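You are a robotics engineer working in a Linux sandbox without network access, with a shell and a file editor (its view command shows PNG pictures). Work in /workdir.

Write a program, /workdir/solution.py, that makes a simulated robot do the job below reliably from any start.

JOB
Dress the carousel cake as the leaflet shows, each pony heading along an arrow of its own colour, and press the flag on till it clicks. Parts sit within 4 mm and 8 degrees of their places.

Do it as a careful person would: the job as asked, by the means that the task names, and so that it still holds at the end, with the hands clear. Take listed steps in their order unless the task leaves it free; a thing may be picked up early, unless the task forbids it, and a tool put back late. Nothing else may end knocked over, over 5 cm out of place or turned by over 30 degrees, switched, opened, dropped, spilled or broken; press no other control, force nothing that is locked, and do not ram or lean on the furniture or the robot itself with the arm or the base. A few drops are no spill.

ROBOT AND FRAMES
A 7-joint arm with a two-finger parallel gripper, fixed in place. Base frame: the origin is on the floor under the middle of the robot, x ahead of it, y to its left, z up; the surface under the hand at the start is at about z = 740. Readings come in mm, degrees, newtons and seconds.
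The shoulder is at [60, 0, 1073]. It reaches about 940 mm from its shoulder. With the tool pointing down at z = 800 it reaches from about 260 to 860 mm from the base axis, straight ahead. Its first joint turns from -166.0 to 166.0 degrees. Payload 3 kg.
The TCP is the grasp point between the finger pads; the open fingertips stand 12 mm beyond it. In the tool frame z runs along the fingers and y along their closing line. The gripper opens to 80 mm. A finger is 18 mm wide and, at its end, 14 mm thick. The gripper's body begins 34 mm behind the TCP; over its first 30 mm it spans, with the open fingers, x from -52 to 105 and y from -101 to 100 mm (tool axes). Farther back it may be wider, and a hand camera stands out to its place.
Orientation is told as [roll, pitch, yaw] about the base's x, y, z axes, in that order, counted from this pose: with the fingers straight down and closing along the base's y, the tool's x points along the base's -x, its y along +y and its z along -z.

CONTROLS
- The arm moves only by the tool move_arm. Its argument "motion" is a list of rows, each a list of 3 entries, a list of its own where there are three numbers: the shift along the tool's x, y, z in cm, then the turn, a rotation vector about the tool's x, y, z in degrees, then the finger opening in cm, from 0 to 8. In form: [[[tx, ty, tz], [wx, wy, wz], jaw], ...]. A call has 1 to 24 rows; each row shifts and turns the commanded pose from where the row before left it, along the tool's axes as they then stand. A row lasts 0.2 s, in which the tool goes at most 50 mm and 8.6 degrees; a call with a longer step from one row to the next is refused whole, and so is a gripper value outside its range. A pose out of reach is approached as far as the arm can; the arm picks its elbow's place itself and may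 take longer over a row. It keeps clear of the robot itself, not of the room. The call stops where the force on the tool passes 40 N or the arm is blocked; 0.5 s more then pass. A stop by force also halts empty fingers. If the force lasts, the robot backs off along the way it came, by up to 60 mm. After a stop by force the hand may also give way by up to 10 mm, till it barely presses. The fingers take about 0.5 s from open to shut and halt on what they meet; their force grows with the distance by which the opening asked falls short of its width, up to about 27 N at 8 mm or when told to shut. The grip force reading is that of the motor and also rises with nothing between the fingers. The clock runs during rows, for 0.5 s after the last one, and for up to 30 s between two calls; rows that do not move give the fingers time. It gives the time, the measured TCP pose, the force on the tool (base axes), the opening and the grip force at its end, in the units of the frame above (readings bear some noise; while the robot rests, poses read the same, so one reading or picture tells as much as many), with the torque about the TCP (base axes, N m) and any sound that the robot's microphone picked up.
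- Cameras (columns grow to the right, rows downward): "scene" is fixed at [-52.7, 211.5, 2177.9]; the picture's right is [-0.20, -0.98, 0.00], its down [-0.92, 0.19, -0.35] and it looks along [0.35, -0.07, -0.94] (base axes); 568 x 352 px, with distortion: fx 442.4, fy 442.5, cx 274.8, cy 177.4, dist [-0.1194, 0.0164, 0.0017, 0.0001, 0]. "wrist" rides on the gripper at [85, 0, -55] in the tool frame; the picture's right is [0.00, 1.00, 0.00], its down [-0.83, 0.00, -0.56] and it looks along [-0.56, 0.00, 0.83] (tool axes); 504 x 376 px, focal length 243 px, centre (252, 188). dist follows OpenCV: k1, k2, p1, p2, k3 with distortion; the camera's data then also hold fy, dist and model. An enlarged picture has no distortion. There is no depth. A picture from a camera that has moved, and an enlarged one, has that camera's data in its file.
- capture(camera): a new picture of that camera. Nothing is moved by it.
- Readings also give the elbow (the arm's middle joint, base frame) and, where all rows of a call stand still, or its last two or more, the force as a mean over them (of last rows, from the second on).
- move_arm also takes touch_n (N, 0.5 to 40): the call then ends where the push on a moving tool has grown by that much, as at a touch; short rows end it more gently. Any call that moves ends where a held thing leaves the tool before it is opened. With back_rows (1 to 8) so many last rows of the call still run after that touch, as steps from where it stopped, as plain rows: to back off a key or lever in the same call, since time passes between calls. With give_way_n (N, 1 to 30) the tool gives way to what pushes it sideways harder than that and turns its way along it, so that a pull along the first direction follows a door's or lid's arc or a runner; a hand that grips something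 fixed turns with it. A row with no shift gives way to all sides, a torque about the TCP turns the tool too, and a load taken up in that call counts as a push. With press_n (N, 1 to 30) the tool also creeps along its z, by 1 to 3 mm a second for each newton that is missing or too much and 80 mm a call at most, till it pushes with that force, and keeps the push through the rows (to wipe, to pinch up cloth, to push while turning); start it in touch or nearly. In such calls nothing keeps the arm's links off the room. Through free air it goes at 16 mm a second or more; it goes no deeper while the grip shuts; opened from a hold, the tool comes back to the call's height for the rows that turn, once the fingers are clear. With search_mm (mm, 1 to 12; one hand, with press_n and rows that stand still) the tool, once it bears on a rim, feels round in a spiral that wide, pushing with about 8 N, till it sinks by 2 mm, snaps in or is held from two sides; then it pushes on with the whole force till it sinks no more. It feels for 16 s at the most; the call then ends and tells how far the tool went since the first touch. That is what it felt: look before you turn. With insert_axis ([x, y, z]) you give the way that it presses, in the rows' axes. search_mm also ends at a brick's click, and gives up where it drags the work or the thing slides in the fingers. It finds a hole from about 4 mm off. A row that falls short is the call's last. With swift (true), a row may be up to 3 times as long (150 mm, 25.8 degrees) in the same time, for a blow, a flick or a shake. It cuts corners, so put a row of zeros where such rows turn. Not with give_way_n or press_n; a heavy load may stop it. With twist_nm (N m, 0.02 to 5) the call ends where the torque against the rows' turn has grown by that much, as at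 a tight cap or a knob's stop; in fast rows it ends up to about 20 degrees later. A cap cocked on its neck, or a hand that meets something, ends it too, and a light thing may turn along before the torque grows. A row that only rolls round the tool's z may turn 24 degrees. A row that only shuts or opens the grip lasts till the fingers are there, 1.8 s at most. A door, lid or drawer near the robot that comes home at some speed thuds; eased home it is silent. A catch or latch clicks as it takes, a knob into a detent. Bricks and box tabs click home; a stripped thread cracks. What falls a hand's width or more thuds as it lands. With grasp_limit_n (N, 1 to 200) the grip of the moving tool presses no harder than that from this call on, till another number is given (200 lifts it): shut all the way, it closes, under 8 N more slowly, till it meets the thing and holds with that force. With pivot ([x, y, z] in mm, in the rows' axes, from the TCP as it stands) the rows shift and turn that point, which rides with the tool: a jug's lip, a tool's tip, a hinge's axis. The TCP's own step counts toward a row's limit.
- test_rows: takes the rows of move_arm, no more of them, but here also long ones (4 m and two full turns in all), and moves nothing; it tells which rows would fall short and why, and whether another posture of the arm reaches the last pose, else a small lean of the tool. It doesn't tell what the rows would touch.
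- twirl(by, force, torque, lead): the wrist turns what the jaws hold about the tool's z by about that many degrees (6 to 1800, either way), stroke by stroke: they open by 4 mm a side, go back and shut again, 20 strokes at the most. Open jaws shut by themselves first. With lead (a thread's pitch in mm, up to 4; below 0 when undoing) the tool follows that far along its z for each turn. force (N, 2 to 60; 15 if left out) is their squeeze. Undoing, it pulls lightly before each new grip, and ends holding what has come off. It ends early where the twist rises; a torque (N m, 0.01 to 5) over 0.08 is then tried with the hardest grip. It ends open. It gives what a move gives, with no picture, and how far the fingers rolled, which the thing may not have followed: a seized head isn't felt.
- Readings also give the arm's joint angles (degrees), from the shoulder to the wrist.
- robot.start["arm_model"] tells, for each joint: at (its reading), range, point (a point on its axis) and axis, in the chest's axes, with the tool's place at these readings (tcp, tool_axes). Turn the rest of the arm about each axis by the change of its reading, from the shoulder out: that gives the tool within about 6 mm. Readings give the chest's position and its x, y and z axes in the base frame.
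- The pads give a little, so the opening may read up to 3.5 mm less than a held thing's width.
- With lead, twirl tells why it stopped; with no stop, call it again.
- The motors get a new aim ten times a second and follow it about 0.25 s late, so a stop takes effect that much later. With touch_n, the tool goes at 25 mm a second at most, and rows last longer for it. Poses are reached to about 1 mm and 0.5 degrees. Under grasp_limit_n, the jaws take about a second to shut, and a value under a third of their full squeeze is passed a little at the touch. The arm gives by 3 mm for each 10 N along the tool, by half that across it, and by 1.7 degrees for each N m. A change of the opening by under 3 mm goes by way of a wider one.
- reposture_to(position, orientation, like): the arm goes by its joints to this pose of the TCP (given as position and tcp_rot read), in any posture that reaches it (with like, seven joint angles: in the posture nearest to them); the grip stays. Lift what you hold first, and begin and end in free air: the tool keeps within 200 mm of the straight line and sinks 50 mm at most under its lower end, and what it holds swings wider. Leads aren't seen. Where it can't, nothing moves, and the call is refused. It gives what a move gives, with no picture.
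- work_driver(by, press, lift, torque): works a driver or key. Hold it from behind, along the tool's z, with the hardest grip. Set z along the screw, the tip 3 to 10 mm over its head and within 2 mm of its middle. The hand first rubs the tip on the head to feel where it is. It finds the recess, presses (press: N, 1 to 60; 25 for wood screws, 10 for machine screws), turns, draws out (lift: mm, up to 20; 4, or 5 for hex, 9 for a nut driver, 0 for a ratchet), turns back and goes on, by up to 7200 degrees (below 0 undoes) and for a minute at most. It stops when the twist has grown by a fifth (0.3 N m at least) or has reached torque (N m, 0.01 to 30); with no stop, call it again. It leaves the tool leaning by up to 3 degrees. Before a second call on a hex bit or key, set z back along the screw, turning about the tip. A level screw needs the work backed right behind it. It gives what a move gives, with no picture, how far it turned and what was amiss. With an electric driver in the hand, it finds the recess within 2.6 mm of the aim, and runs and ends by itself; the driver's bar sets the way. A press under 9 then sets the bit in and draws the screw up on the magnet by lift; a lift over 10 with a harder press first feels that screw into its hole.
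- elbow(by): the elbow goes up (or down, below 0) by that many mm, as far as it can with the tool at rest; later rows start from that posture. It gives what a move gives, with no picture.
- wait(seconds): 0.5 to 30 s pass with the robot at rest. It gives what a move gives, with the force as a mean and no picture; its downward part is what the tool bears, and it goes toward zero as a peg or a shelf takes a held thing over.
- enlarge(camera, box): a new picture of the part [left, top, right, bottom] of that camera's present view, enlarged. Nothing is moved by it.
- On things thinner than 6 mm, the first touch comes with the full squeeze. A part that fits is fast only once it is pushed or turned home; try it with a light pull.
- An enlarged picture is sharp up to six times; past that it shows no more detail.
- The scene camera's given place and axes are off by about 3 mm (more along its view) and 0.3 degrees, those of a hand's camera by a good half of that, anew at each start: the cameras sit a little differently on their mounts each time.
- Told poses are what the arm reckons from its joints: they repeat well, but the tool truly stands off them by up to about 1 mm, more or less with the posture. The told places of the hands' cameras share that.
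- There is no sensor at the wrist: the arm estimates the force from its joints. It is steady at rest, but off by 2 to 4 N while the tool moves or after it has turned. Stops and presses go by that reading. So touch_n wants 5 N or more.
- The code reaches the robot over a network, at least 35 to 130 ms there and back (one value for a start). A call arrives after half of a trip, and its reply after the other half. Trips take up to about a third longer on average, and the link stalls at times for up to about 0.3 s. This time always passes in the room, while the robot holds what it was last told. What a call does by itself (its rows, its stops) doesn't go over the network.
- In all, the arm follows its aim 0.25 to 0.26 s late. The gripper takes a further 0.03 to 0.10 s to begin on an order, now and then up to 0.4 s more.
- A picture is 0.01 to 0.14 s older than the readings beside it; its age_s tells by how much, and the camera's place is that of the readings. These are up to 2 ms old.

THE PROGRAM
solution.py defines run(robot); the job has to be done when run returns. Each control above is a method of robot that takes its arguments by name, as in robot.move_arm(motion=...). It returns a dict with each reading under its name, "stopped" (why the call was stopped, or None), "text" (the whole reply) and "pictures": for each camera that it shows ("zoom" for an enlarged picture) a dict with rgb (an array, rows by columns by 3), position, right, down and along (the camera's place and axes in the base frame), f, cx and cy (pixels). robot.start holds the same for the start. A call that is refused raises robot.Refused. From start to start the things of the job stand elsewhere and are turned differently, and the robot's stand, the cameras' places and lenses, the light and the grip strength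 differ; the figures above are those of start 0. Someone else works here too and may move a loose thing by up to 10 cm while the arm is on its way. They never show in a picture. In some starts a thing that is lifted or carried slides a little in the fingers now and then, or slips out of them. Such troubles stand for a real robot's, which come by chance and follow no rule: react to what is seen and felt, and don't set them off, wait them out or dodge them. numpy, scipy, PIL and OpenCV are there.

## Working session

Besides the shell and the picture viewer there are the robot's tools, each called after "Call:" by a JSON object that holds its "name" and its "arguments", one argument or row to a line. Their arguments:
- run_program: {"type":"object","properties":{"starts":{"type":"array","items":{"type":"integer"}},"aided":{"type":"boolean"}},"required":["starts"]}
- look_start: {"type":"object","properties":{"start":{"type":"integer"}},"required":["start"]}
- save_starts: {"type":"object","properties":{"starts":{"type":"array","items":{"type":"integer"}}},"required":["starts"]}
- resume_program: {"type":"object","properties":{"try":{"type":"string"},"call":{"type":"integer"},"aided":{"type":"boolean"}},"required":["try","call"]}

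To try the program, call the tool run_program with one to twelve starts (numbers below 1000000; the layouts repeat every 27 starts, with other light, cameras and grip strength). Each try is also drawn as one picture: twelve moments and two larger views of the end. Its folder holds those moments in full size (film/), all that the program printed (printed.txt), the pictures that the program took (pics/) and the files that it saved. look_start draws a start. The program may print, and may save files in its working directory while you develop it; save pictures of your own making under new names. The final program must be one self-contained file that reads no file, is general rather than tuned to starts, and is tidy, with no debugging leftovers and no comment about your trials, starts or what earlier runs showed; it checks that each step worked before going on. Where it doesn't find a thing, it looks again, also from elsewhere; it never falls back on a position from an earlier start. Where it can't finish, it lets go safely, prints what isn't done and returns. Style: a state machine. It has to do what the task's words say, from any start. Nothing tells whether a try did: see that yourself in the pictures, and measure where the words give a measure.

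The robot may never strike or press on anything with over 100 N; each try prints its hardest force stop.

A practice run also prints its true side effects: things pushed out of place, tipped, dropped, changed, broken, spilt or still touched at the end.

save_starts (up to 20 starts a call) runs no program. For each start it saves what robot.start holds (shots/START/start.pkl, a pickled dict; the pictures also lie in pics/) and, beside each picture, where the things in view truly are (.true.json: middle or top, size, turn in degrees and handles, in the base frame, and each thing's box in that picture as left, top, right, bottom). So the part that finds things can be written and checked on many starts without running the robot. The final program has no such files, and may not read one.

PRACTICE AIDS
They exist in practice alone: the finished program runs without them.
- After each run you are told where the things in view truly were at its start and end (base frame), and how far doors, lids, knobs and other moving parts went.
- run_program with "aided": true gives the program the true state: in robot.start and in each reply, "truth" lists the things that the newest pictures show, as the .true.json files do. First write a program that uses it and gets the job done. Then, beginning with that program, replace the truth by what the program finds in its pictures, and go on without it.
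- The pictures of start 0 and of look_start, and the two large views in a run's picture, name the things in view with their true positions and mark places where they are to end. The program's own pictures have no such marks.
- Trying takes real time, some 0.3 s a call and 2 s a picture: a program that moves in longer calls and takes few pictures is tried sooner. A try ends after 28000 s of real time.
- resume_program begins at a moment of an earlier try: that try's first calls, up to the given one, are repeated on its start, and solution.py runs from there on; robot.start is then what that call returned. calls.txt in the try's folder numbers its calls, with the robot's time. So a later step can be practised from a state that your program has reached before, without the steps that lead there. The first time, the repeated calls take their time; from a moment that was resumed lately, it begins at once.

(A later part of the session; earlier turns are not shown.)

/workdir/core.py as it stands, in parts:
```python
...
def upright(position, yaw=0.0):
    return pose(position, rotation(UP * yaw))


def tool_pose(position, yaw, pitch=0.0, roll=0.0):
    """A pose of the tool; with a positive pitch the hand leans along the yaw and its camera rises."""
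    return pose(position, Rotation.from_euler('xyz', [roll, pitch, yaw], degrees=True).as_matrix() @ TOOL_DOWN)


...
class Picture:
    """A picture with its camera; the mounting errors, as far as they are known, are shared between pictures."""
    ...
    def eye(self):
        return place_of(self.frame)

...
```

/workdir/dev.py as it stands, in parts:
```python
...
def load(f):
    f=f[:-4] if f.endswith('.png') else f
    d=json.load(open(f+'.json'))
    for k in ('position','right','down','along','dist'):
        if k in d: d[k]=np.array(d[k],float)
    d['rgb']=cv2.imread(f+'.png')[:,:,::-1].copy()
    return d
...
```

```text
   truth [279.0, 523.0, 1083.0] yaw 9.0 tilt 0 [1073.0, 1093.0] off(tool axes) [ 2.9 -0.6 -0.2] OFF!
   miss [ 0.3 -0.3 46. ]
  [429] pic bead:above
   truth [279.0, 522.0, 1050.0] yaw 9.0 tilt 0 [1040.0, 1060.0] off(tool axes) [2.8 0.  0. ] OFF!
  [430] pic bead:slid
   miss [-0.5 -0.2 35. ]
   miss [0.  0.3 0.1]
  [435] pic bead:placed
   truth [276.0, 523.0, 1004.0] yaw 9.0 tilt 0 [994.0, 1014.0] off(tool axes) [0. 0. 0.] 
NO flag
  [437] pic end

start 19: the program ran to its end; ended at 500 s after 454 calls; force stops 0; side effects: none; picture: runs/013_start19/film.png
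truly, at the start (base frame, mm): iced cake middle [347.0, 523.0, 791.0], turned -45.0 degrees; pink pony biscuit middle [14.0, 735.0, 782.0], turned -45.0 degrees; blue pony biscuit middle [132.0, 730.0, 782.0], turned -45.0 degrees; yellow pony biscuit middle [127.0, 849.0, 782.0], turned 135.0 degrees; pink pony biscuit middle [189.0, 787.0, 782.0], turned 135.0 degrees; blue pony biscuit middle [71.0, 792.0, 782.0], turned -45.0 degrees; yellow pony biscuit middle [76.0, 674.0, 782.0], turned -45.0 degrees; candy stick middle [127.0, 622.0, 819.0], turned -45.0 degrees; candy stick middle [184.0, 679.0, 819.0], turned -45.0 degrees; candy stick middle [241.0, 735.0, 819.0], turned -45.0 degrees; candy stick middle [166.0, 583.0, 819.0], turned -45.0 degrees; candy stick middle [223.0, 640.0, 819.0], turned -45.0 degrees; candy stick middle [279.0, 696.0, 819.0], turned -45.0 degrees; centre pole middle [537.0, 456.0, 863.0], turned -45.0 degrees; striped canopy middle [586.0, 258.0, 788.0], turned 157.0 degrees; wooden bead middle [547.0, 498.0, 762.0], turned 115.0 degrees
truly, at the end (base frame, mm): iced cake middle [347.0, 523.0, 791.0], turned -45.0 degrees; pink pony biscuit middle [278.0, 541.0, 846.0], turned -105.0 degrees; blue pony biscuit middle [297.0, 474.0, 846.0], turned -45.0 degrees; centre pole middle [347.0, 523.0, 915.0], turned -15.0 degrees; striped canopy middle [348.0, 523.0, 958.0], turned 165.0 degrees; wooden bead middle [346.0, 523.0, 1004.0], turned 67.0 degrees; cake parts board middle [344.0, 521.0, 758.0], turned -45.0 degrees
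ic stick12:shut
   truth [279.0, 697.0, 819.0] yaw -45.0 tilt 0 [752.0, 887.0] off(tool axes) [-0.1  0.7  0.5] 
  [393] pic stick12:lifted
   truth [279.0, 697.0, 979.0] yaw -45.0 tilt 0 [912.0, 1047.0] off(tool axes) [0.1 0.7 0.2] 
  [396] pic stick12:hover
   truth [415.0, 541.0, 1022.0] yaw -75.0 tilt 0 [954.0, 1089.0] off(tool axes) [ 0.1 -0.3 -0.4] 
   miss [-0.2 -0.1 40.1]
  [398] pic stick12:above
   truth [415.0, 541.0, 912.0] yaw -75.0 tilt 0 [844.0, 979.0] off(tool axes) [-0.5  0.4 -0.4] 
   miss [-0.5 -0.5 28.9]
   miss [0.3 0.8 1.3]
  [403] pic stick12:placed
   truth [415.0, 542.0, 871.0] yaw -75.0 tilt 0 [804.0, 939.0] off(tool axes) [-0.1  1.   0.5] 
== canopy striped cost 0.6 [586. 258. 752.] -> [347. 523. 922.] grip [ 0.  0. 72.] 0
  [410] pic canopy:pre
   truth [586.0, 258.0, 788.0] yaw 157.0 tilt 0 [752.0, 824.0] off(tool axes) [0. 0. 0.] 
   miss [-0.3  0.   0. ]
  [414] pic canopy:shut
   truth [586.0, 258.0, 788.0] yaw 157.0 tilt 0 [752.0, 825.0] off(tool axes) [-0.1 -0.1  0. ] 
  [417] pic canopy:lifted
   truth [586.0, 258.0, 1004.0] yaw 157.0 tilt 0 [968.0, 1040.0] off(tool axes) [ 0.8 -0.2 -0.2] 
  [421] pic canopy:hover
   truth [348.0, 524.0, 1069.0] yaw 165.0 tilt 0 [1032.0, 1105.0] off(tool axes) [ 0.6 -0.6 -0.5] 
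   miss [-0.5  0.2 74.5]
  [423] pic canopy:above
   truth [347.0, 523.0, 1033.0] yaw 165.0 tilt 0 [996.0, 1069.0] off(tool axes) [ 0.5  0.3 -0.5] 
   miss [ 0.4 -0.5 62. ]
   miss [ 0.3 -0.6  1.6]
  [428] pic canopy:placed
   truth [347.0, 523.0, 958.0] yaw 165.0 tilt 0 [922.0, 994.0] off(tool axes) [0. 0. 0.] 
== bead wooden cost 1.5 [451. 295. 752.] -> [347. 523. 994.] grip [ 0.  0. 15.] 0
  [434] pic bead:pre
   truth [450.0, 295.0, 762.0] yaw 68.0 tilt 0 [752.0, 772.0] off(tool axes) [-1.  -0.1 -0. ] 
   miss [-0.2 -0.9 -0.7]
  [438] pic bead:shut
   truth [450.0, 294.0, 762.0] yaw 67.0 tilt 0 [752.0, 772.0] off(tool axes) [-0.7  0.   0. ] 
  [441] pic bead:lifted
   truth [449.0, 294.0, 883.0] yaw 67.0 tilt 0 [872.0, 893.0] off(tool axes) [-1.1  0.2 -0.3] 
  [445] pic bead:hover
   truth [347.0, 523.0, 1084.0] yaw 67.0 tilt 0 [1074.0, 1094.0] off(tool axes) [-0.5 -0.3  0.6] 
   miss [-0.7  0.  46.6]
  [447] pic bead:above
   truth [346.0, 523.0, 1050.0] yaw 67.0 tilt 0 [1040.0, 1060.0] off(tool axes) [-0.3  0.1  0.6] 
   miss [ 0.7 -0.  34.4]
   miss [-0.9  0.6  0.3]
  [452] pic bead:placed
   truth [346.0, 523.0, 1004.0] yaw 67.0 tilt 0 [994.0, 1014.0] off(tool axes) [-1.   0.3 -0. ] 
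NO flag
  [454] pic end

start 20: the program ran to its end; ended at 47 s after 42 calls; force stops 0; side effects: carousel bead is still touched; picture: runs/013_start20/film.png
truly, at the start (base frame, mm): iced cake middle [415.0, 175.0, 791.0], turned -90.0 degrees; pink pony biscuit middle [330.0, 560.0, 782.0], turned -90.0 degrees; blue pony biscuit middle [410.0, 473.0, 782.0], turned -90.0 degrees; yellow pony biscuit middle [490.0, 560.0, 782.0], turned 90.0 degrees; pink pony biscuit middle [490.0, 473.0, 782.0], turned 90.0 degrees; blue pony biscuit middle [410.0, 560.0, 782.0], turned -90.0 degrees; yellow pony biscuit middle [330.0, 473.0, 782.0], turned -90.0 degrees; candy stick middle [330.0, 400.0, 819.0], turned -90.0 degrees; candy stick middle [410.0, 400.0, 819.0], turned -90.0 degrees; candy stick middle [490.0, 400.0, 819.0], turned -90.0 degrees; candy stick middle [330.0, 345.0, 819.0], turned -90.0 degrees; candy stick middle [410.0, 345.0, 819.0], turned -90.0 degrees; candy stick middle [490.0, 345.0, 819.0], turned -90.0 degrees; centre pole middle [502.0, -7.0, 863.0], turned -90.0 degrees; striped canopy middle [455.0, -181.0, 788.0], turned 176.0 degrees; wooden bead middle [581.0, 154.0, 750.0], turned -64.0 degrees
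truly, at the end (base frame, mm): iced cake middle [415.0, 175.0, 791.0], turned -90.0 degrees; pink pony biscuit middle [330.0, 560.0, 782.0], turned -90.0 degrees; blue pony biscuit middle [410.0, 473.0, 782.0], turned -90.0 degrees; yellow pony biscuit middle [490.0, 560.0, 782.0], turned 90.0 degrees; pink pony biscuit middle [490.0, 473.0, 782.0], turned 90.0 degrees; blue pony biscuit middle [410.0, 560.0, 782.0], turned -90.0 degrees; yellow pony biscuit middle [330.0, 473.0, 782.0], turned -90.0 degrees; candy stick middle [330.0, 400.0, 819.0], turned -90.0 degrees; candy stick middle [410.0, 400.0, 819.0], turned -90.0 degrees; candy stick middle [490.0, 400.0, 819.0], turned -90.0 degrees; candy stick middle [330.0, 345.0, 819.0], turned -90.0 degrees; candy stick middle [490.0, 345.0, 819.0], turned -90.0 degrees; centre pole middle [502.0, -7.0, 863.0], turned -90.0 degrees; striped canopy middle [455.0, -181.0, 788.0], turned 176.0 degrees; wooden bead middle [582.0, 155.0, 871.0], turned -64.0 degrees; pennant flag middle [311.0, -102.0, 786.0], turned -56.0 degrees
  [4] pic lookout
  [7] pic cake0
  [8] pic cake0
  [10] pic cake1
  [11] pic cake1
  [14] pic cake2
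  [15] pic cake2
  [18] pic side0
  [19] pic side0
  [21] pic side1
  [22] pic side1
  [25] pic side2
  [26] pic side2
  [28] pic side3
  [29] pic side3
FLAG [] 16
PARK
== bead wooden cost 11.0 [581. 154. 740.] -> [327. -60. 752.] grip [ 0.  0. 15.] 0
  [35] pic bead:pre
   truth [581.0, 154.0, 750.0] yaw -64.0 tilt 0 [740.0, 760.0] off(tool axes) [0. 0. 0.] 
   miss [-1.1 -0.2 -1.1]
  [39] pic bead:shut
   truth [581.0, 154.0, 750.0] yaw -64.0 tilt 0 [740.0, 760.0] off(tool axes) [ 0.  -0.5  0. ] 
  [42] pic bead:lifted
   truth [582.0, 155.0, 871.0] yaw -64.0 tilt 0 [861.0, 881.0] off(tool axes) [ 0.2 -1.2 -0.2] 
Traceback (most recent call last):
  File "solution.py", line 974, in run
    try: Job(r).run()
         ~~~~~~~~~~^^
  File "solution.py", line 953, in run
    park()
    ~~~~^^
  File "solution.py", line 952, in park
    if mk(): print('PARK'); s.attempt(mk)
                            ~~~~~~~~~^^^^
  File "solution.py", line 923, in attempt
    if s.do(tr): return tr
       ~~~~^^^^
  File "solution.py", line 891, in do
    s.tag(p.name + ':carry'); arm.travel(tr.place.hover)
                              ~~~~~~~~~~^^^^^^^^^^^^^^^^
  File "solution.py", line 552, in travel
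    raise Trouble('no clear way for the arm')
<run_path>.Trouble: no clear way for the arm

start 21: the program ran to its end; ended at 474 s after 432 calls; force stops 0; side effects: none; picture: runs/013_start21/film.png
truly, at the start (base frame, mm): iced cake middle [347.0, 452.0, 791.0], turned -45.0 degrees; pink pony biscuit middle [14.0, 665.0, 782.0], turned -45.0 degrees; blue pony biscuit middle [132.0, 660.0, 782.0], turned -45.0 degrees; yellow pony biscuit middle [127.0, 778.0, 782.0], turned 135.0 degrees; pink pony biscuit middle [189.0, 716.0, 782.0], turned 135.0 degrees; blue pony biscuit middle [71.0, 721.0, 782.0], turned -45.0 degrees; yellow pony biscuit middle [76.0, 603.0, 782.0], turned -45.0 degrees; candy stick middle [127.0, 552.0, 819.0], turned -45.0 degrees; candy stick middle [184.0, 608.0, 819.0], turned -45.0 degrees; candy stick middle [241.0, 665.0, 819.0], turned -45.0 degrees; candy stick middle [166.0, 513.0, 819.0], turned -45.0 degrees; candy stick middle [223.0, 569.0, 819.0], turned -45.0 degrees; candy stick middle [279.0, 626.0, 819.0], turned -45.0 degrees; centre pole middle [537.0, 385.0, 863.0], turned -45.0 degrees; striped canopy middle [636.0, 164.0, 788.0], turned -165.0 degrees; wooden bead middle [477.0, 351.0, 762.0], turned -2.0 degrees
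truly, at the end (base frame, mm): iced cake middle [347.0, 452.0, 791.0], turned -45.0 degrees; blue pony biscuit middle [297.0, 402.0, 846.0], turned -45.0 degrees; yellow pony biscuit middle [365.0, 384.0, 846.0], turned 15.0 degrees; striped canopy middle [347.0, 452.0, 958.0], turned -135.0 degrees; wooden bead middle [347.0, 452.0, 1004.0], turned 6.0 degrees; pennant flag middle [358.0, 442.0, 1049.0], turned -44.0 degrees; cake parts board middle [344.0, 450.0, 758.0], turned -45.0 degrees
tool axes) [-0.4  0.2  0. ] 
  [369] pic canopy:hover
   truth [348.0, 452.0, 1069.0] yaw -135.0 tilt 0 [1032.0, 1105.0] off(tool axes) [ 0.3 -0.1 -0.1] 
   miss [-0.5 -0.1 74.2]
  [371] pic canopy:above
   truth [346.0, 452.0, 1032.0] yaw -135.0 tilt 0 [995.0, 1068.0] off(tool axes) [-0.3 -0.2  0.2] 
   miss [-0.   0.6 62.1]
   miss [0.2 0.7 1.8]
  [376] pic canopy:placed
   truth [347.0, 452.0, 958.0] yaw -135.0 tilt 0 [922.0, 994.0] off(tool axes) [0. 0. 0.] 
== bead wooden cost 9.2 [477. 351. 752.] -> [347. 452. 994.] grip [ 0.  0. 17.] 15
  [383] pic bead:pre
   truth [477.0, 351.0, 762.0] yaw -2.0 tilt 0 [752.0, 772.0] off(tool axes) [0. 0. 0.] 
   miss [0.2 0.4 5.3]
  [387] pic bead:shut
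   truth [477.0, 350.0, 762.0] yaw -1.0 tilt 0 [752.0, 772.0] off(tool axes) [ 0.   0.3 -0. ] 
  [390] pic bead:lifted
   truth [476.0, 350.0, 882.0] yaw 18.0 tilt 0 [872.0, 892.0] off(tool axes) [-0.5  1.1  0.7] 
  [394] pic bead:hover
   truth [347.0, 452.0, 1085.0] yaw 6.0 tilt 1 [1075.0, 1095.0] off(tool axes) [-0.1 -0.1 -0.3] 
   miss [-0.6  0.5 45.8]
  [396] pic bead:above
   truth [346.0, 452.0, 1050.0] yaw 6.0 tilt 1 [1040.0, 1060.0] off(tool axes) [-0.3  0.5 -0.1] 
   miss [ 0.3  0.3 35.4]
   miss [-0.6  0.4  0.4]
  [401] pic bead:placed
   truth [346.0, 452.0, 1004.0] yaw 6.0 tilt 0 [994.0, 1014.0] off(tool axes) [-0.9  0.3  0.2] 
== flag pennant cost 4.1 [433. 174. 752.] -> [ 347.  452. 1014.] grip [ 0.  0. 40.] 0
  [407] pic flag:pre
   not in view
MOVED!
  [409] pic flag:moved
{'name': 'pennant flag', 'centre': [437.0, 188.0, 786.0], 'size': [46.0, 16.0, 68.0], 'yaw': 73.0, 'tilt': 0, 'foot_top_z': [752.0, 820.0]}
== flag pennant cost 4.1 [433. 174. 752.] -> [ 347.  452. 1014.] grip [ 0.  0. 40.] 0
  [413] pic flag:pre
   truth [437.0, 188.0, 786.0] yaw 73.0 tilt 0 [752.0, 820.0] off(tool axes) [0. 0. 0.] 
   miss [-0.2  0.  -0.9]
  [417] pic flag:shut
   truth [437.0, 188.0, 786.0] yaw 74.0 tilt 0 [752.0, 820.0] off(tool axes) [ 0.1 -0.1 -0. ] 
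  [420] pic flag:lifted
   truth [436.0, 188.0, 907.0] yaw 74.0 tilt 0 [873.0, 941.0] off(tool axes) [0.1 0.5 0.1] 
  [423] pic flag:hover
   truth [357.0, 441.0, 1118.0] yaw -44.0 tilt 0 [1084.0, 1152.0] off(tool axes) [-0.5 -0.3  0.4] 
   miss [ 1.1 -0.1 26.3]
  [425] pic flag:above
   not in view
   miss [-0.4 -0.4 15.3]
  [427] move flag:insert t470.1 [347.0, 452.6, 1054.0] [0.2, 0.0, -44.8] F[-1.6, -0.6, 7.8] op3.2 ['heard: snap']
   miss [0.1 0.7 0.5]
  [430] pic flag:placed
   not in view
  [432] pic end

start 25: the program ran to its end; ended at 367 s after 329 calls; force stops 0; side effects: none; picture: runs/013_start25/film.png
truly, at the start (base frame, mm): iced cake middle [415.0, 125.0, 791.0], turned -90.0 degrees; pink pony biscuit middle [330.0, 510.0, 782.0], turned -90.0 degrees; blue pony biscuit middle [410.0, 423.0, 782.0], turned -90.0 degrees; yellow pony biscuit middle [490.0, 510.0, 782.0], turned 90.0 degrees; pink pony biscuit middle [490.0, 423.0, 782.0], turned 90.0 degrees; blue pony biscuit middle [410.0, 510.0, 782.0], turned -90.0 degrees; yellow pony biscuit middle [330.0, 423.0, 782.0], turned -90.0 degrees; candy stick middle [330.0, 350.0, 819.0], turned -90.0 degrees; candy stick middle [410.0, 350.0, 819.0], turned -90.0 degrees; candy stick middle [490.0, 350.0, 819.0], turned -90.0 degrees; candy stick middle [330.0, 295.0, 819.0], turned -90.0 degrees; candy stick middle [410.0, 295.0, 819.0], turned -90.0 degrees; candy stick middle [490.0, 295.0, 819.0], turned -90.0 degrees; centre pole middle [502.0, -57.0, 863.0], turned -90.0 degrees; striped canopy middle [421.0, -259.0, 788.0], turned -2.0 degrees; wooden bead middle [415.0, -27.0, 762.0], turned -7.0 degrees
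truly, at the end (base frame, mm): iced cake middle [415.0, 125.0, 791.0], turned -90.0 degrees; candy stick middle [330.0, 295.0, 819.0], turned -90.0 degrees; centre pole middle [415.0, 125.0, 915.0], turned -60.0 degrees; striped canopy middle [416.0, 125.0, 958.0], turned 90.0 degrees; wooden bead middle [415.0, -27.0, 762.0], turned -7.0 degrees; pennant flag middle [355.0, -39.0, 786.0], turned 168.0 degrees; cake parts board middle [412.0, 125.0, 758.0], turned -90.0 degrees
820.0] yaw -90.0 tilt 0 [752.0, 887.0] off(tool axes) [ 0.   0.1 -0.5] 
  [269] pic stick11:lifted
   truth [410.0, 294.0, 980.0] yaw -90.0 tilt 0 [912.0, 1047.0] off(tool axes) [ 0.5  0.1 -0.2] 
  [273] pic stick11:hover
   truth [415.0, 55.0, 1022.0] yaw -120.0 tilt 0 [954.0, 1090.0] off(tool axes) [-0.3 -0.3 -0.1] 
   miss [ 1.1 -0.  40.6]
  [275] pic stick11:above
   truth [416.0, 55.0, 912.0] yaw -120.0 tilt 0 [845.0, 980.0] off(tool axes) [ 0.1 -0.   0.1] 
   miss [-1.1  0.3 28.2]
   miss [0.5 0.1 0.2]
  [280] pic stick11:placed
   truth [415.0, 55.0, 871.0] yaw -120.0 tilt 0 [804.0, 939.0] off(tool axes) [-0.  -0.   0.5] 
== stick12 candy cost 0.7 [490. 295. 752.] -> [476.  90. 804.] grip [  0.   0. 123.] 0
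  [286] pic stick12:pre
   truth [490.0, 295.0, 819.0] yaw -90.0 tilt 0 [752.0, 887.0] off(tool axes) [0.  0.  0.5] 
   miss [-0.6 -0.5 -0.4]
  [290] pic stick12:shut
   truth [490.0, 295.0, 820.0] yaw -90.0 tilt 0 [752.0, 887.0] off(tool axes) [-0.1  0.9 -0.5] 
  [293] pic stick12:lifted
   truth [489.0, 294.0, 981.0] yaw -90.0 tilt 0 [913.0, 1048.0] off(tool axes) [ 0.3 -0.5 -0.2] 
  [296] pic stick12:hover
   truth [476.0, 90.0, 1022.0] yaw -120.0 tilt 0 [955.0, 1090.0] off(tool axes) [-0.1  0.2  0.6] 
   miss [-0.2 -0.5 39.8]
  [298] pic stick12:above
   truth [475.0, 89.0, 911.0] yaw -120.0 tilt 0 [843.0, 979.0] off(tool axes) [-0.2 -0.3  0.3] 
   miss [ 0.1  0.4 28.6]
   miss [-0.3  0.2  0.9]
  [303] pic stick12:placed
   truth [476.0, 90.0, 871.0] yaw -120.0 tilt 0 [804.0, 939.0] off(tool axes) [-0.2  0.3  0.5] 
== canopy striped cost 2.1 [ 421. -259.  752.] -> [415. 125. 922.] grip [ 0.  0. 72.] 0
  [309] pic canopy:pre
   truth [421.0, -259.0, 788.0] yaw -2.0 tilt 0 [752.0, 824.0] off(tool axes) [0. 0. 0.] 
   miss [-0.5  0.  -0.4]
  [313] pic canopy:shut
   truth [421.0, -260.0, 788.0] yaw -2.0 tilt 0 [752.0, 824.0] off(tool axes) [-0.1 -1.   0. ] 
  [316] pic canopy:lifted
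   truth [421.0, -259.0, 1003.0] yaw -2.0 tilt 0 [967.0, 1039.0] off(tool axes) [ 0.1 -0.2  0.3] 
  [320] pic canopy:hover
   truth [415.0, 125.0, 1068.0] yaw 90.0 tilt 0 [1031.0, 1104.0] off(tool axes) [-0.  -0.3 -0.2] 
   miss [-0.  -0.2 74. ]
  [322] pic canopy:above
   truth [415.0, 125.0, 1032.0] yaw 90.0 tilt 0 [995.0, 1068.0] off(tool axes) [-0.2  0.  -0. ] 
   miss [ 0.3  0.2 62.8]
   miss [0.5 0.4 0.4]
  [327] pic canopy:placed
   truth [416.0, 125.0, 958.0] yaw 90.0 tilt 0 [922.0, 994.0] off(tool axes) [-0. -1. -0.] 
NO TRANSFER
NO TRANSFER
  [329] pic end
```

```bash
cd /workdir; for s in 1 3 4 6 10 14 15 18 19 20 21 25; do echo "--- $s"; grep -E -B1 "OFF|MOVED|DROP|SHORT|NO |\['|FLAG|PARK" runs/013_start$s/printed.txt | grep -v "^--" | awk '/pic /{t=$3; next} {print t, $0}' | grep -E "OFF|MOVED|DROP|SHORT|NO |\['|FLAG|PARK" | grep -v "^bead" | cut -c1-230; done
```

```text
--- 1
side3 FLAG [] 16
side3 PARK
stick10:lifted    truth [430.0, 344.0, 962.0] yaw -96.0 tilt 0 [895.0, 1030.0] off(tool axes) [ 0.1  0.2 18. ] OFF!
stick10:hover    truth [454.0, 139.0, 1004.0] yaw -127.0 tilt 0 [936.0, 1071.0] off(tool axes) [ 0.1 -0.3 17.7] OFF!
stick10:above    truth [455.0, 140.0, 893.0] yaw -127.0 tilt 0 [826.0, 961.0] off(tool axes) [ 0.7  0.  18.6] OFF!
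stick10:above NO flag
--- 3
side3 FLAG [] 16
side3 NO flag
--- 4
side3 FLAG [] 16
canopy:hover    truth [416.0, -381.0, 1063.0] yaw -142.0 tilt 1 [1024.0, 1102.0] off(tool axes) [ 1.6 -0.4  5.7] OFF!
canopy:above    truth [417.0, -380.0, 1026.0] yaw -142.0 tilt 1 [988.0, 1065.0] off(tool axes) [ 2.2 -0.1  5.9] OFF!
--- 6
side3 FLAG [] 16
side3 PARK
pole:lifted    truth [552.0, 43.0, 946.0] yaw -89.0 tilt 0 [835.0, 1057.0] off(tool axes) [-0.5  0.1 26.8] OFF!
pole:hover    truth [466.0, 226.0, 963.0] yaw -59.0 tilt 0 [852.0, 1074.0] off(tool axes) [-0.8  0.6 26.8] OFF!
pole:above    truth [465.0, 225.0, 928.0] yaw -59.0 tilt 0 [817.0, 1039.0] off(tool axes) [-0.3  0.2 27. ] OFF!
pole:above NO flag
--- 10
side3 FLAG [([319.0, 271.0, 752.0], 133)] 17
pony1:hover    truth [280.0, 470.0, 1034.0] yaw -105.0 tilt 4 [1002.0, 1066.0] off(tool axes) [-0.7 -0.8  1.7] OFF!
pony1:above    truth [280.0, 470.0, 872.0] yaw -105.0 tilt 5 [840.0, 904.0] off(tool axes) [-1.1 -0.4  2.1] OFF!
pony3:hover    truth [330.0, 519.0, 1034.0] yaw -165.0 tilt 4 [1002.0, 1066.0] off(tool axes) [-1.9 -0.6  1.3] OFF!
pony3:above    truth [330.0, 520.0, 872.0] yaw -165.0 tilt 4 [840.0, 904.0] off(tool axes) [-1.5 -0.3  1.4] OFF!
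pony4:lifted    truth [15.0, 665.0, 925.0] yaw -45.0 tilt 3 [894.0, 957.0] off(tool axes) [-7.8  0.5 14.7] OFF!
pony4:hover    truth [415.0, 434.0, 1020.0] yaw 75.0 tilt 3 [988.0, 1051.0] off(tool axes) [-7.1 -0.6 14.6] OFF!
pony4:above    truth [414.0, 433.0, 857.0] yaw 75.0 tilt 3 [826.0, 889.0] off(tool axes) [-6.9  0.1 15. ] OFF!
pony4:above MOVED!
pony4:above   [429] move flag:insert t497.3 [347.5, 452.8, 1054.6] [-0.1, 14.8, 135.2] F[-2.4, -0.1, 5.7] op3.2 ['heard: snap']
--- 14
side3 FLAG [] 16
--- 15
side3 FLAG [] 16
side3 NO flag
--- 18
side3 FLAG [] 16
--- 19
side3 FLAG [] 16
side3 PARK
pony2:lifted    truth [14.0, 735.0, 940.0] yaw 135.0 tilt 4 [908.0, 972.0] off(tool axes) [-0.4  0.3  1.7] OFF!
pony2:hover    truth [395.0, 573.0, 1033.0] yaw 135.0 tilt 4 [1001.0, 1065.0] off(tool axes) [-1.3 -0.1  1.7] OFF!
pony2:above    truth [398.0, 571.0, 872.0] yaw 135.0 tilt 4 [840.0, 904.0] off(tool axes) [-1.1 -0.5  2. ] OFF!
pony2:above NO flag
--- 20
side3 FLAG [] 16
side3 PARK
side3     if mk(): print('PARK'); s.attempt(mk)
--- 21
side3 FLAG [([433.0, 174.0, 752.0], 73)] 17
side3 MOVED!
side3   [427] move flag:insert t470.1 [347.0, 452.6, 1054.0] [0.2, 0.0, -44.8] F[-1.6, -0.6, 7.8] op3.2 ['heard: snap']
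--- 25
side3 FLAG [([370.0, -42.0, 752.0], 168)] 17
side3 NO TRANSFER
side3 NO TRANSFER
side3 NO TRANSFER
```

```bash
cd /workdir; cat > lg.py <<'E'
import pickle,numpy as np,sys,re
L=pickle.load(open(f'runs/{sys.argv[1]}/log.pkl','rb'))
for e in L:
    if re.search(sys.argv[2],e['tag']):
        r=e['reply']
        if 'position' in r and e['call'] not in('capture','enlarge'): print(e['n'],e['call'][:4],e['tag'],r['t'],r['position'],r['tcp_rot'],'F',r['wrist_force'],'op',r['opening'],r['finger_force'],np.round(r['joint angles']).astype(int),e['notes'] or '')
        else: print(e['n'],e['call'],e['tag'])
E
python3 lg.py 013_start1 'stick10:(gr|sh|li|ca|do|ins|rel)'; python3 lg.py 013_start6 'pole:(gr|sh|li|ca)';  python3 lg.py 013_start10 'pony4:(gr|sh|li|ca|do|in|ab|ho)'; python3 lg.py 013_start4 'bead:(gr|sh|li)'; for s in 1 4 6 10 19; do grep -i -n -E "slip|slid|trouble" runs/013_start$s/calls.txt | head -3; done; tail -3 runs/013_start1/calls.txt
```

```text
292 move stick10:grasp 304.7 [429.6, 344.2, 887.0] [0.0, 0.1, 90.2] F [0.4, 0.1, 0.0] op 30.2 0.1 [ 42  10   1 136  -1  33 -47] 
293 move stick10:grasp 305.8 [430.0, 345.8, 875.0] [0.0, 0.1, 90.2] F [-0.5, 0.4, 0.1] op 30.2 0.0 [ 42  12   1 136  -1  32 -47] 
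294 move stick10:grasp 307.0 [430.0, 345.8, 874.9] [0.0, 0.1, 90.2] F [0.0, 0.4, 0.4] op 9.2 31.3 [ 42  12   1 136  -1  32 -47] 
295 enlarge stick10:shut
296 move stick10:lift 308.1 [430.6, 345.5, 905.3] [0.0, 0.1, 90.2] F [0.0, -0.2, -1.5] op 8.7 30.0 [ 42   8   2 136   0  36 -47] 
297 move stick10:lift 309.5 [430.2, 344.8, 1035.4] [0.0, 0.1, 90.2] F [-1.0, 0.6, 0.0] op 8.4 31.4 [ 41  -5   2 130   0  55 -47] 
298 enlarge stick10:lifted
299 repo stick10:carry 310.8 [430.5, 345.3, 1120.1] [0.0, 0.1, 90.2] F [-0.1, 1.2, -1.2] op 8.1 30.8 [ 40  -9   3 122   0  68 -47] 
300 repo stick10:carry 312.1 [454.0, 139.9, 1077.1] [-0.1, 0.1, 60.0] F [0.9, 0.7, -0.2] op 8.1 31.3 [ 20 -23   0 142   0  61 -40] 
302 move stick10:down 313.2 [455.6, 141.3, 967.0] [-0.1, 0.1, 60.1] F [-0.3, 1.3, 0.6] op 8.4 30.9 [ 20 -13   0 150   0  43 -40] 
305 move stick10:insert 314.3 [454.6, 141.9, 973.9] [0.0, 0.1, 60.1] F [0.5, 1.7, -0.5] op 8.1 31.0 [ 20 -14   0 150   0  44 -40] 
306 move stick10:insert 316.8 [455.2, 141.1, 946.3] [0.0, 0.1, 60.1] F [-0.3, -0.5, 0.2] op 8.1 30.9 [ 20 -10   0 151   0  39 -40] 
307 move stick10:release 317.9 [455.2, 141.1, 946.4] [0.0, 0.1, 60.1] F [-0.4, -0.3, 0.4] op 30.2 0.1 [ 20 -10   0 151   0  39 -40] 
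308 move stick10:release 319.1 [455.3, 141.0, 990.9] [0.0, 0.1, 60.1] F [-0.3, -0.4, 0.1] op 30.2 0.1 [ 20 -16   0 148   0  47 -40] 
59 move pole:grasp 59.6 [552.5, 43.1, 962.3] [-0.1, 0.1, -30.1] F [1.0, -0.4, 0.0] op 29.7 0.1 [  5   0   0 136   0  44  35] 
60 move pole:grasp 60.5 [552.3, 42.9, 949.9] [-0.1, 0.1, -30.1] F [1.5, -1.5, -0.9] op 29.7 0.1 [  5   1   0 137   0  42  35] 
61 move pole:grasp 61.7 [552.3, 42.9, 949.9] [-0.1, 0.1, -30.1] F [1.9, -1.2, -1.0] op 7.5 22.8 [  5   1   0 137   0  42  35] 
62 enlarge pole:shut
63 move pole:lift 62.9 [551.5, 43.0, 979.9] [-0.1, 0.1, -30.1] F [-0.1, -1.8, -2.5] op 6.8 23.0 [  5  -2   0 136   0  47  35] 
64 move pole:lift 64.1 [551.9, 43.2, 1059.7] [-0.1, 0.2, -30.1] F [1.7, -1.2, -4.1] op 6.8 23.1 [  5  -8   0 130   0  59  35] 
65 enlarge pole:lifted
66 repo pole:carry 65.8 [465.2, 225.6, 1076.7] [-0.1, 0.0, -0.2] F [2.0, -2.3, -2.3] op 6.8 23.1 [ 28 -14   1 134   0  61  29] 
176 move pony4:grasp 202.4 [179.0, 725.7, 810.1] [-0.1, 16.0, -45.1] F [1.6, 1.7, -1.1] op 22.1 0.0 [102  54 -31  84  53  48  93] 
177 move pony4:grasp 203.5 [178.8, 726.6, 797.9] [-0.1, 16.0, -45.1] F [1.1, 0.8, 0.5] op 22.1 0.1 [102  56 -30  83  54  47  92] 
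178 move pony4:grasp 204.8 [179.1, 726.6, 798.2] [-0.1, 16.0, -45.1] F [1.2, 0.7, 0.1] op 7.7 37.0 [102  56 -30  83  54  47  92] 
179 enlarge pony4:shut
180 move pony4:lift 206.2 [178.5, 726.2, 828.0] [-0.1, 16.0, -45.0] F [0.5, 0.8, -0.4] op 7.7 37.1 [103  52 -31  85  52  49  94] 
181 move pony4:lift 207.6 [179.6, 725.4, 957.4] [-0.1, 15.9, -45.0] F [1.0, 0.7, -0.3] op 7.7 36.3 [106  42 -37  85  45  58 100] 
182 enlarge pony4:lifted
183 repo pony4:carry 210.3 [84.6, 684.9, 946.9] [-0.3, 8.4, 45.3] F [0.4, 0.7, -2.3] op 7.7 36.6 [102  37 -20  85  19  68  32] 
184 repo pony4:carry 212.7 [23.9, 655.1, 987.6] [-0.1, 15.9, 134.9] F [-1.9, 3.3, -4.1] op 7.7 37.2 [ 95  31   2  86 -11  76 -35] 
185 enlarge pony4:hover
186 move pony4:down 214.6 [24.5, 655.2, 826.6] [-0.2, 15.8, 134.8] F [-0.8, 1.1, -2.6] op 7.7 36.4 [ 93  43   3  90 -14  60 -31] 
187 enlarge pony4:above
188 move pony4:insert 215.8 [24.2, 654.2, 815.4] [-0.1, 15.9, 134.8] F [-1.2, 1.6, -2.3] op 7.7 37.2 [ 93  44   3  90 -14  59 -31] 
189 move pony4:insert 217.6 [24.2, 654.8, 798.2] [-0.1, 15.9, 134.8] F [-0.5, -0.4, -0.1] op 7.7 37.0 [ 93  46   3  89 -14  58 -31] 
199 move pony4:grasp 230.4 [25.8, 652.8, 811.1] [0.0, 27.2, -44.8] F [3.8, -0.6, 1.4] op 21.8 0.0 [ 92  36   2 111  57  20  86] 
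200 move pony4:grasp 231.5 [25.4, 654.0, 798.6] [0.0, 27.2, -44.9] F [3.5, 0.2, 1.9] op 21.8 0.0 [ 92  38   2 110  58  19  85] 
201 move pony4:grasp 232.8 [25.3, 654.0, 798.7] [0.0, 27.2, -44.9] F [3.2, 0.5, 1.8] op 7.7 37.2 [ 92  38   2 110  58  19  85] 
202 enlarge pony4:shut
203 move pony4:lift 234.2 [24.8, 653.7, 828.6] [0.0, 27.2, -44.9] F [3.5, -1.2, 0.9] op 7.0 37.1 [ 93  34   1 112  55  21  89] 
204 move pony4:lift 235.6 [25.6, 653.8, 958.4] [0.0, 27.1, -44.8] F [2.4, -0.3, -0.1] op 7.0 36.7 [ 97  19  -6 115  41  32 104] 
205 enlarge pony4:lifted
206 repo pony4:carry 238.4 [202.5, 618.0, 1022.6] [5.3, 13.6, 25.1] F [0.2, 0.2, -0.1] op 7.0 36.5 [75 20 -1 98 15 68 42] 
207 repo pony4:carry 240.7 [419.3, 449.5, 1119.8] [0.3, 27.0, 75.2] F [0.7, 0.2, -0.4] op 7.0 36.9 [ 55  21   0  80  -9 104 -20] 
208 repo pony4:carry 241.8 [418.4, 449.6, 1053.0] [-0.3, 27.0, 75.0] F [0.2, -0.4, 1.2] op 7.0 37.2 [ 55  22   0  89  -9  95 -19] 
209 enlarge pony4:hover
210 move pony4:down 243.6 [418.3, 448.7, 890.3] [-0.1, 27.0, 74.9] F [1.1, 1.3, -0.4] op 7.0 36.7 [ 53  32   1  99 -10  76 -16] 
211 enlarge pony4:above
213 move pony4:insert 244.9 [419.3, 449.9, 896.8] [-0.1, 27.0, 74.9] F [2.6, 0.8, -0.2] op 7.0 37.1 [ 53  31   1  98 -10  76 -16] 
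214 move pony4:insert 246.8 [418.4, 449.3, 879.7] [-0.1, 27.0, 74.9] F [-1.0, 1.2, 0.7] op 7.0 36.9 [ 53  33   1  99 -10  74 -15] 
361 move bead:grasp 391.3 [580.9, -463.1, 769.2] [0.1, 30.1, 9.1] F [0.5, 2.4, -1.5] op 44.4 0.1 [-37  66   1  58 -22  80 -36] 
362 move bead:grasp 392.3 [582.2, -465.4, 762.0] [0.3, 30.1, 9.2] F [2.3, 2.1, 8.1] op 44.4 0.0 [-37  67   1  56 -22  80 -37] 
363 move bead:grasp 393.5 [581.4, -465.2, 758.3] [-0.3, 29.9, 8.9] F [1.6, 4.1, 5.5] op 22.2 34.3 [-37  67   1  57 -22  79 -36] 
364 enlarge bead:shut
365 move bead:lift 394.8 [580.5, -464.9, 786.7] [-0.1, 29.9, 9.0] F [0.7, 2.5, -4.3] op 22.2 34.5 [-37  63   1  60 -22  80 -37] 
366 move bead:lift 396.1 [581.2, -464.4, 877.0] [-0.1, 30.0, 9.1] F [1.8, 2.6, -2.1] op 22.2 34.0 [-36  55   1  62 -21  86 -39] 
367 enlarge bead:lifted
404 423.7 s enlarge
405 424.4 s move_arm
406 424.5 s capture
```

```bash
cd /workdir
cat > data.py <<'E'
import pickle,glob,json,cv2,numpy as np,re,os
from core import *
def runs(pat='01[23]_*'): return sorted(glob.glob('runs/'+pat))
def log(run): return pickle.load(open(run+'/log.pkl','rb'))
def rawpic(run,e,cam=None):
    cam=cam or e['cam'][0]
    f=f"{run}/pics/{e['n']:03d}_{cam}"
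    d=json.load(open(f+'.json')); d['rgb']=cv2.imread(f+'.png')[:,:,::-1].copy(); return d
def pic(run,e,mounting=None,cam=None):
    mounting=mounting if mounting is not None else {'wrist':np.eye(4),'scene':np.eye(4)}
    return Picture(rawpic(run,e,cam),cam or e['kw']['camera'],mounting)
def pics(L,pat): return [e for e in L if e['cam'] and re.search(pat,e['tag'])]
def tool_at(L,e):
    r=[x for x in L if x['n']<=e['n'] and 'position' in x['reply']][-1]['reply']
    return tool_pose(r['position'],r['tcp_rot'][2],r['tcp_rot'][1],r['tcp_rot'][0])
def sheet(ims,cols,out,scale=1,labels=None):
    o=[]
    for i,im in enumerate(ims):
        im=np.ascontiguousarray(im[:,:,::-1]) if im.ndim==3 else cv2.cvtColor(im,cv2.COLOR_GRAY2BGR)
        if scale!=1: im=cv2.resize(im,None,fx=scale,fy=scale,interpolation=cv2.INTER_AREA if scale<1 else cv2.INTER_CUBIC)
        if labels: cv2.putText(im,str(labels[i]),(3,12),0,0.45,(0,255,0),1)
        o.append(im)
    H=max(i.shape[0] for i in o);W=max(i.shape[1] for i in o)
    o=[cv2.copyMakeBorder(i,0,H-i.shape[0]+2,0,W-i.shape[1]+2,0) for i in o]
    while len(o)%cols: o.append(o[0]*0)
    cv2.imwrite(out,np.vstack([np.hstack(o[i:i+cols]) for i in range(0,len(o),cols)]))
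def true_cake(L):
    t=[t for t in L[0]['reply']['truth'] if t['name']=='iced cake'][0]
    return upright((t['centre'][0],t['centre'][1],752),t['yaw']+90)
E
python3 - <<'E'
from data import *
ims=[];lb=[]
for r in runs()[:13:2]:
    L=log(r)
    for pat,k in (('lookout',0),('cake1',0),('side0',1),('side2',1),('side3',0)):
        e=pics(L,pat)[k]; ims.append(rawpic(r,e)['rgb']); lb.append(r[9:]+' '+pat)
sheet(ims,5,'/tmp/a.png',0.7,lb)
E
```

```text
Traceback (most recent call last):
  File "<stdin>", line 6, in <module>
  File "/workdir/data.py", line 8, in rawpic
    d=json.load(open(f+'.json')); d['rgb']=cv2.imread(f+'.png')[:,:,::-1].copy(); return d
                ~~~~^^^^^^^^^^^
FileNotFoundError: [Errno 2] No such file or directory: 'runs/012_start2/pics/013_zoom.json'
```

View /tmp/a.png

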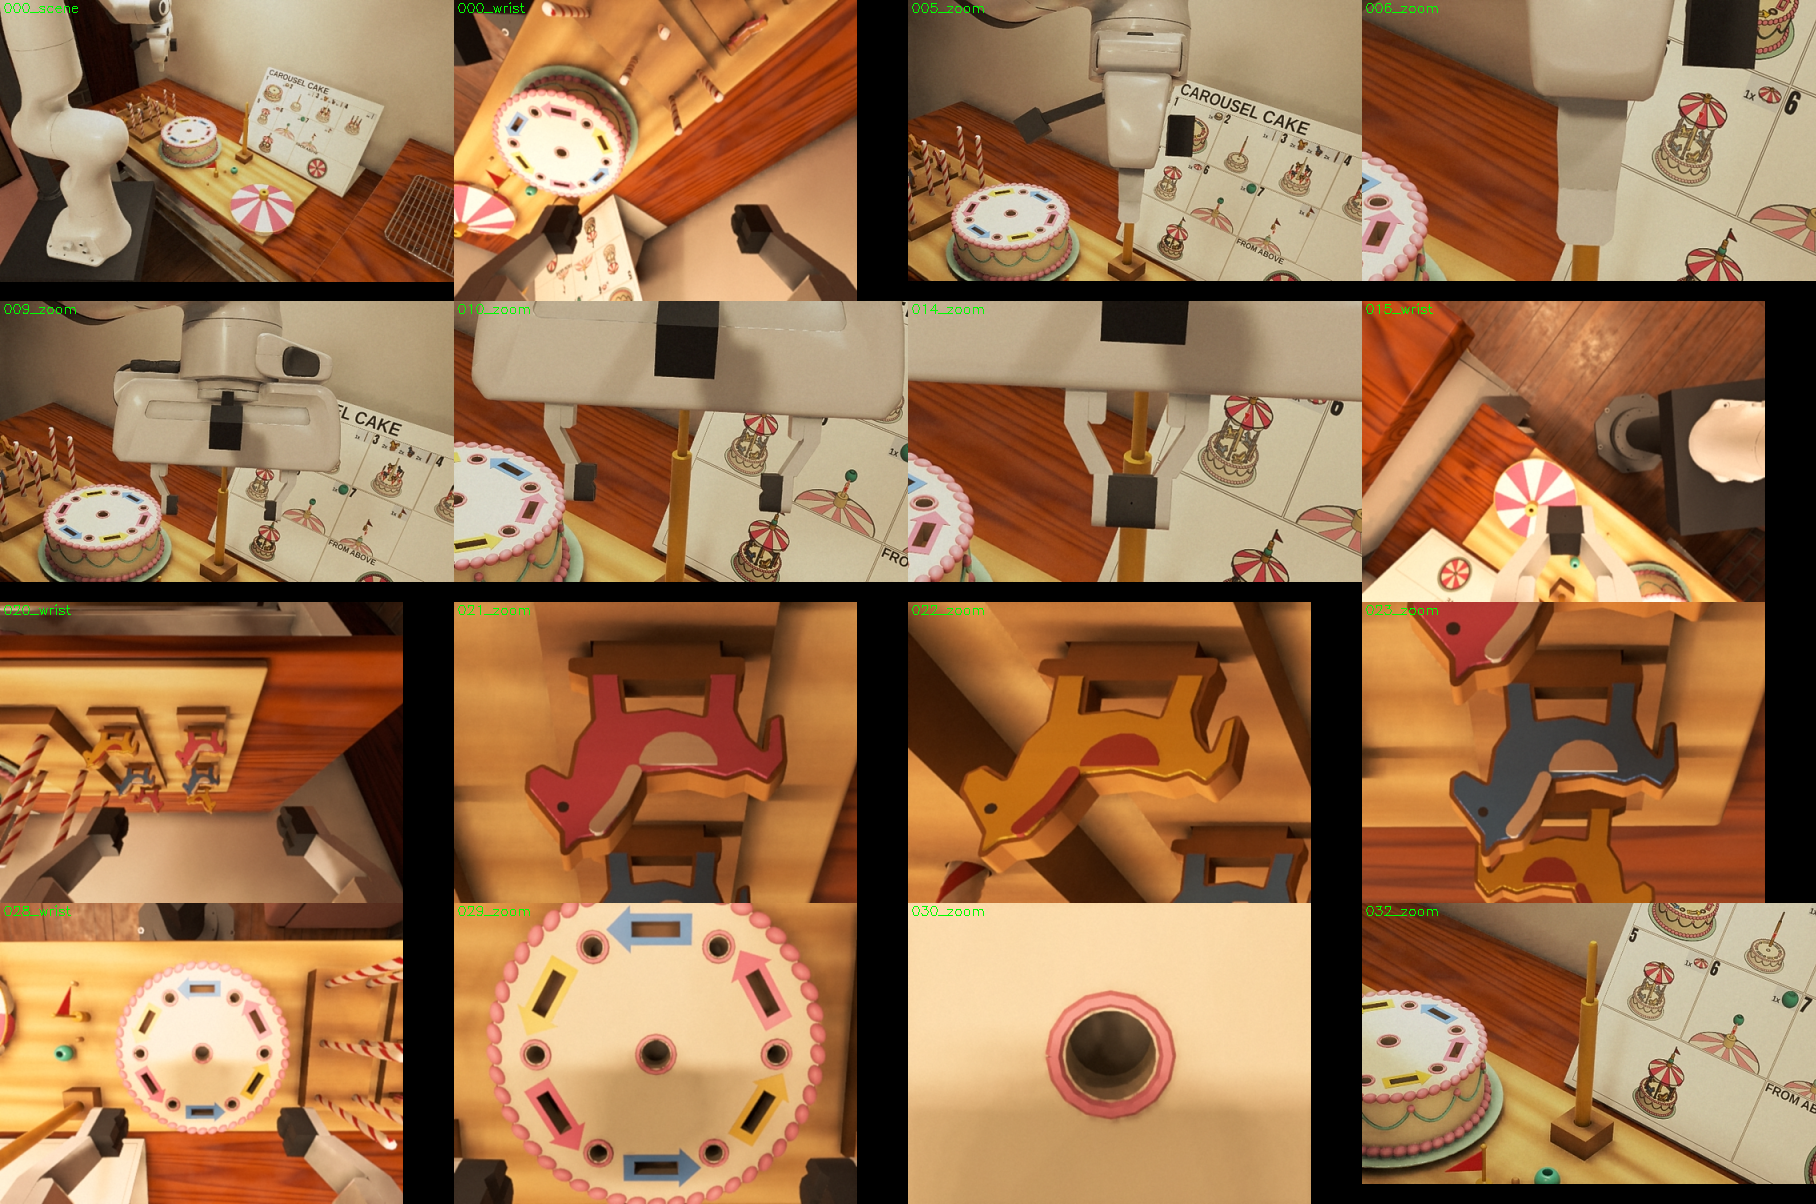

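```bash
cd /workdir; ls runs/012_start2/pics/*.png | wc -l; ls runs/012_start2/pics/*.png | xargs -n1 basename | tr '\n' ' '; ls runs/013_start1/pics/*.png | wc -l;  ls runs/013_start1; ls -la runs/013_start1/log.pkl
```

```text
132
000_scene.png 000_wrist.png 004_wrist.png 009_zoom.png 010_wrist.png 015_zoom.png 016_wrist.png 020_zoom.png 021_wrist.png 024_wrist.png 025_zoom.png 029_wrist.png 030_zoom.png 035_wrist.png 036_zoom.png 038_wrist.png 039_zoom.png 046_zoom.png 050_zoom.png 054_zoom.png 056_zoom.png 058_zoom.png 064_zoom.png 073_zoom.png 077_zoom.png 081_zoom.png 087_zoom.png 089_zoom.png 095_zoom.png 105_zoom.png 110_zoom.png 113_zoom.png 117_zoom.png 119_zoom.png 125_zoom.png 132_zoom.png 136_zoom.png 140_zoom.png 145_zoom.png 147_zoom.png 152_zoom.png 165_zoom.png 169_zoom.png 173_zoom.png 176_zoom.png 178_zoom.png 184_zoom.png 191_zoom.png 195_zoom.png 199_zoom.png 202_zoom.png 204_zoom.png 210_zoom.png 218_zoom.png 222_zoom.png 225_zoom.png 227_zoom.png 230_zoom.png 235_zoom.png 242_zoom.png 246_zoom.png 249_zoom.png 253_zoom.png 256_zoom.png 261_zoom.png 269_zoom.png 273_zoom.png 276_zoom.png 278_zoom.png 280_zoom.png 286_zoom.png 292_zoom.png 297_zoom.png 300_zoom.png 306_zoom.png 308_zoom.png 314_zoom.png 322_zoom.png 326_zoom.png 330_zoom.png 332_zoom.png 334_zoom.png 339_zoom.png 344_zoom.png 349_zoom.png 352_zoom.png 354_zoom.png 356_zoom.png 361_zoom.png 367_zoom.png 372_zoom.png 375_zoom.png 378_zoom.png 380_zoom.png 385_zoom.png 392_zoom.png 396_zoom.png 399_zoom.png 402_zoom.png 404_zoom.png 409_zoom.png 416_zoom.png 420_zoom.png 423_zoom.png 427_zoom.png 429_zoom.png 435_zoom.png 441_zoom.png 445_zoom.png 448_zoom.png 451_zoom.png 453_zoom.png 459_zoom.png 465_zoom.png 469_wrist.png 472_wrist.png 476_wrist.png 478_wrist.png 484_zoom.png 490_zoom.png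 494_zoom.png 497_zoom.png 500_zoom.png 502_zoom.png 508_zoom.png 519_zoom.png 523_zoom.png 526_zoom.png 535_zoom.png 537_zoom.png 542_zoom.png 544_wrist.png 115
calls.txt
film
film.png
log.pkl
pics
printed.txt
solution.py
-rw-r--r-- 1 agent agent 1255293 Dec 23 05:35 runs/013_start1/log.pkl
```

```bash
cd /workdir; python3 - <<'E'
s=open('data.py').read()
s=s.replace("def log(run): return pickle.load(open(run+'/log.pkl','rb'))","""def log(run):
    L=pickle.load(open(run+'/log.pkl','rb'))
    ns=sorted({int(os.path.basename(f).split('_')[0]) for f in glob.glob(run+'/pics/*.png')})
    E=[e for e in L if e['cam']]
    assert len(ns)==len(E),(run,len(ns),len(E))
    for e,n in zip(E,ns): e['file']=n
    return L""").replace("{e['n']:03d}","{e['file']:03d}")
open('data.py','w').write(s)
E
python3 - <<'E'
from data import *
ims=[];lb=[]
for r in runs()[:13:2]:
    L=log(r)
    for pat,k in (('lookout',0),('cake1',0),('side0',1),('side2',1),('side3',0)):
        e=pics(L,pat)[k]; ims.append(rawpic(r,e)['rgb']); lb.append(r[9:]+' '+pat)
sheet(ims,5,'/tmp/a.png',0.7,lb)
E
```

```text
(no output)
```

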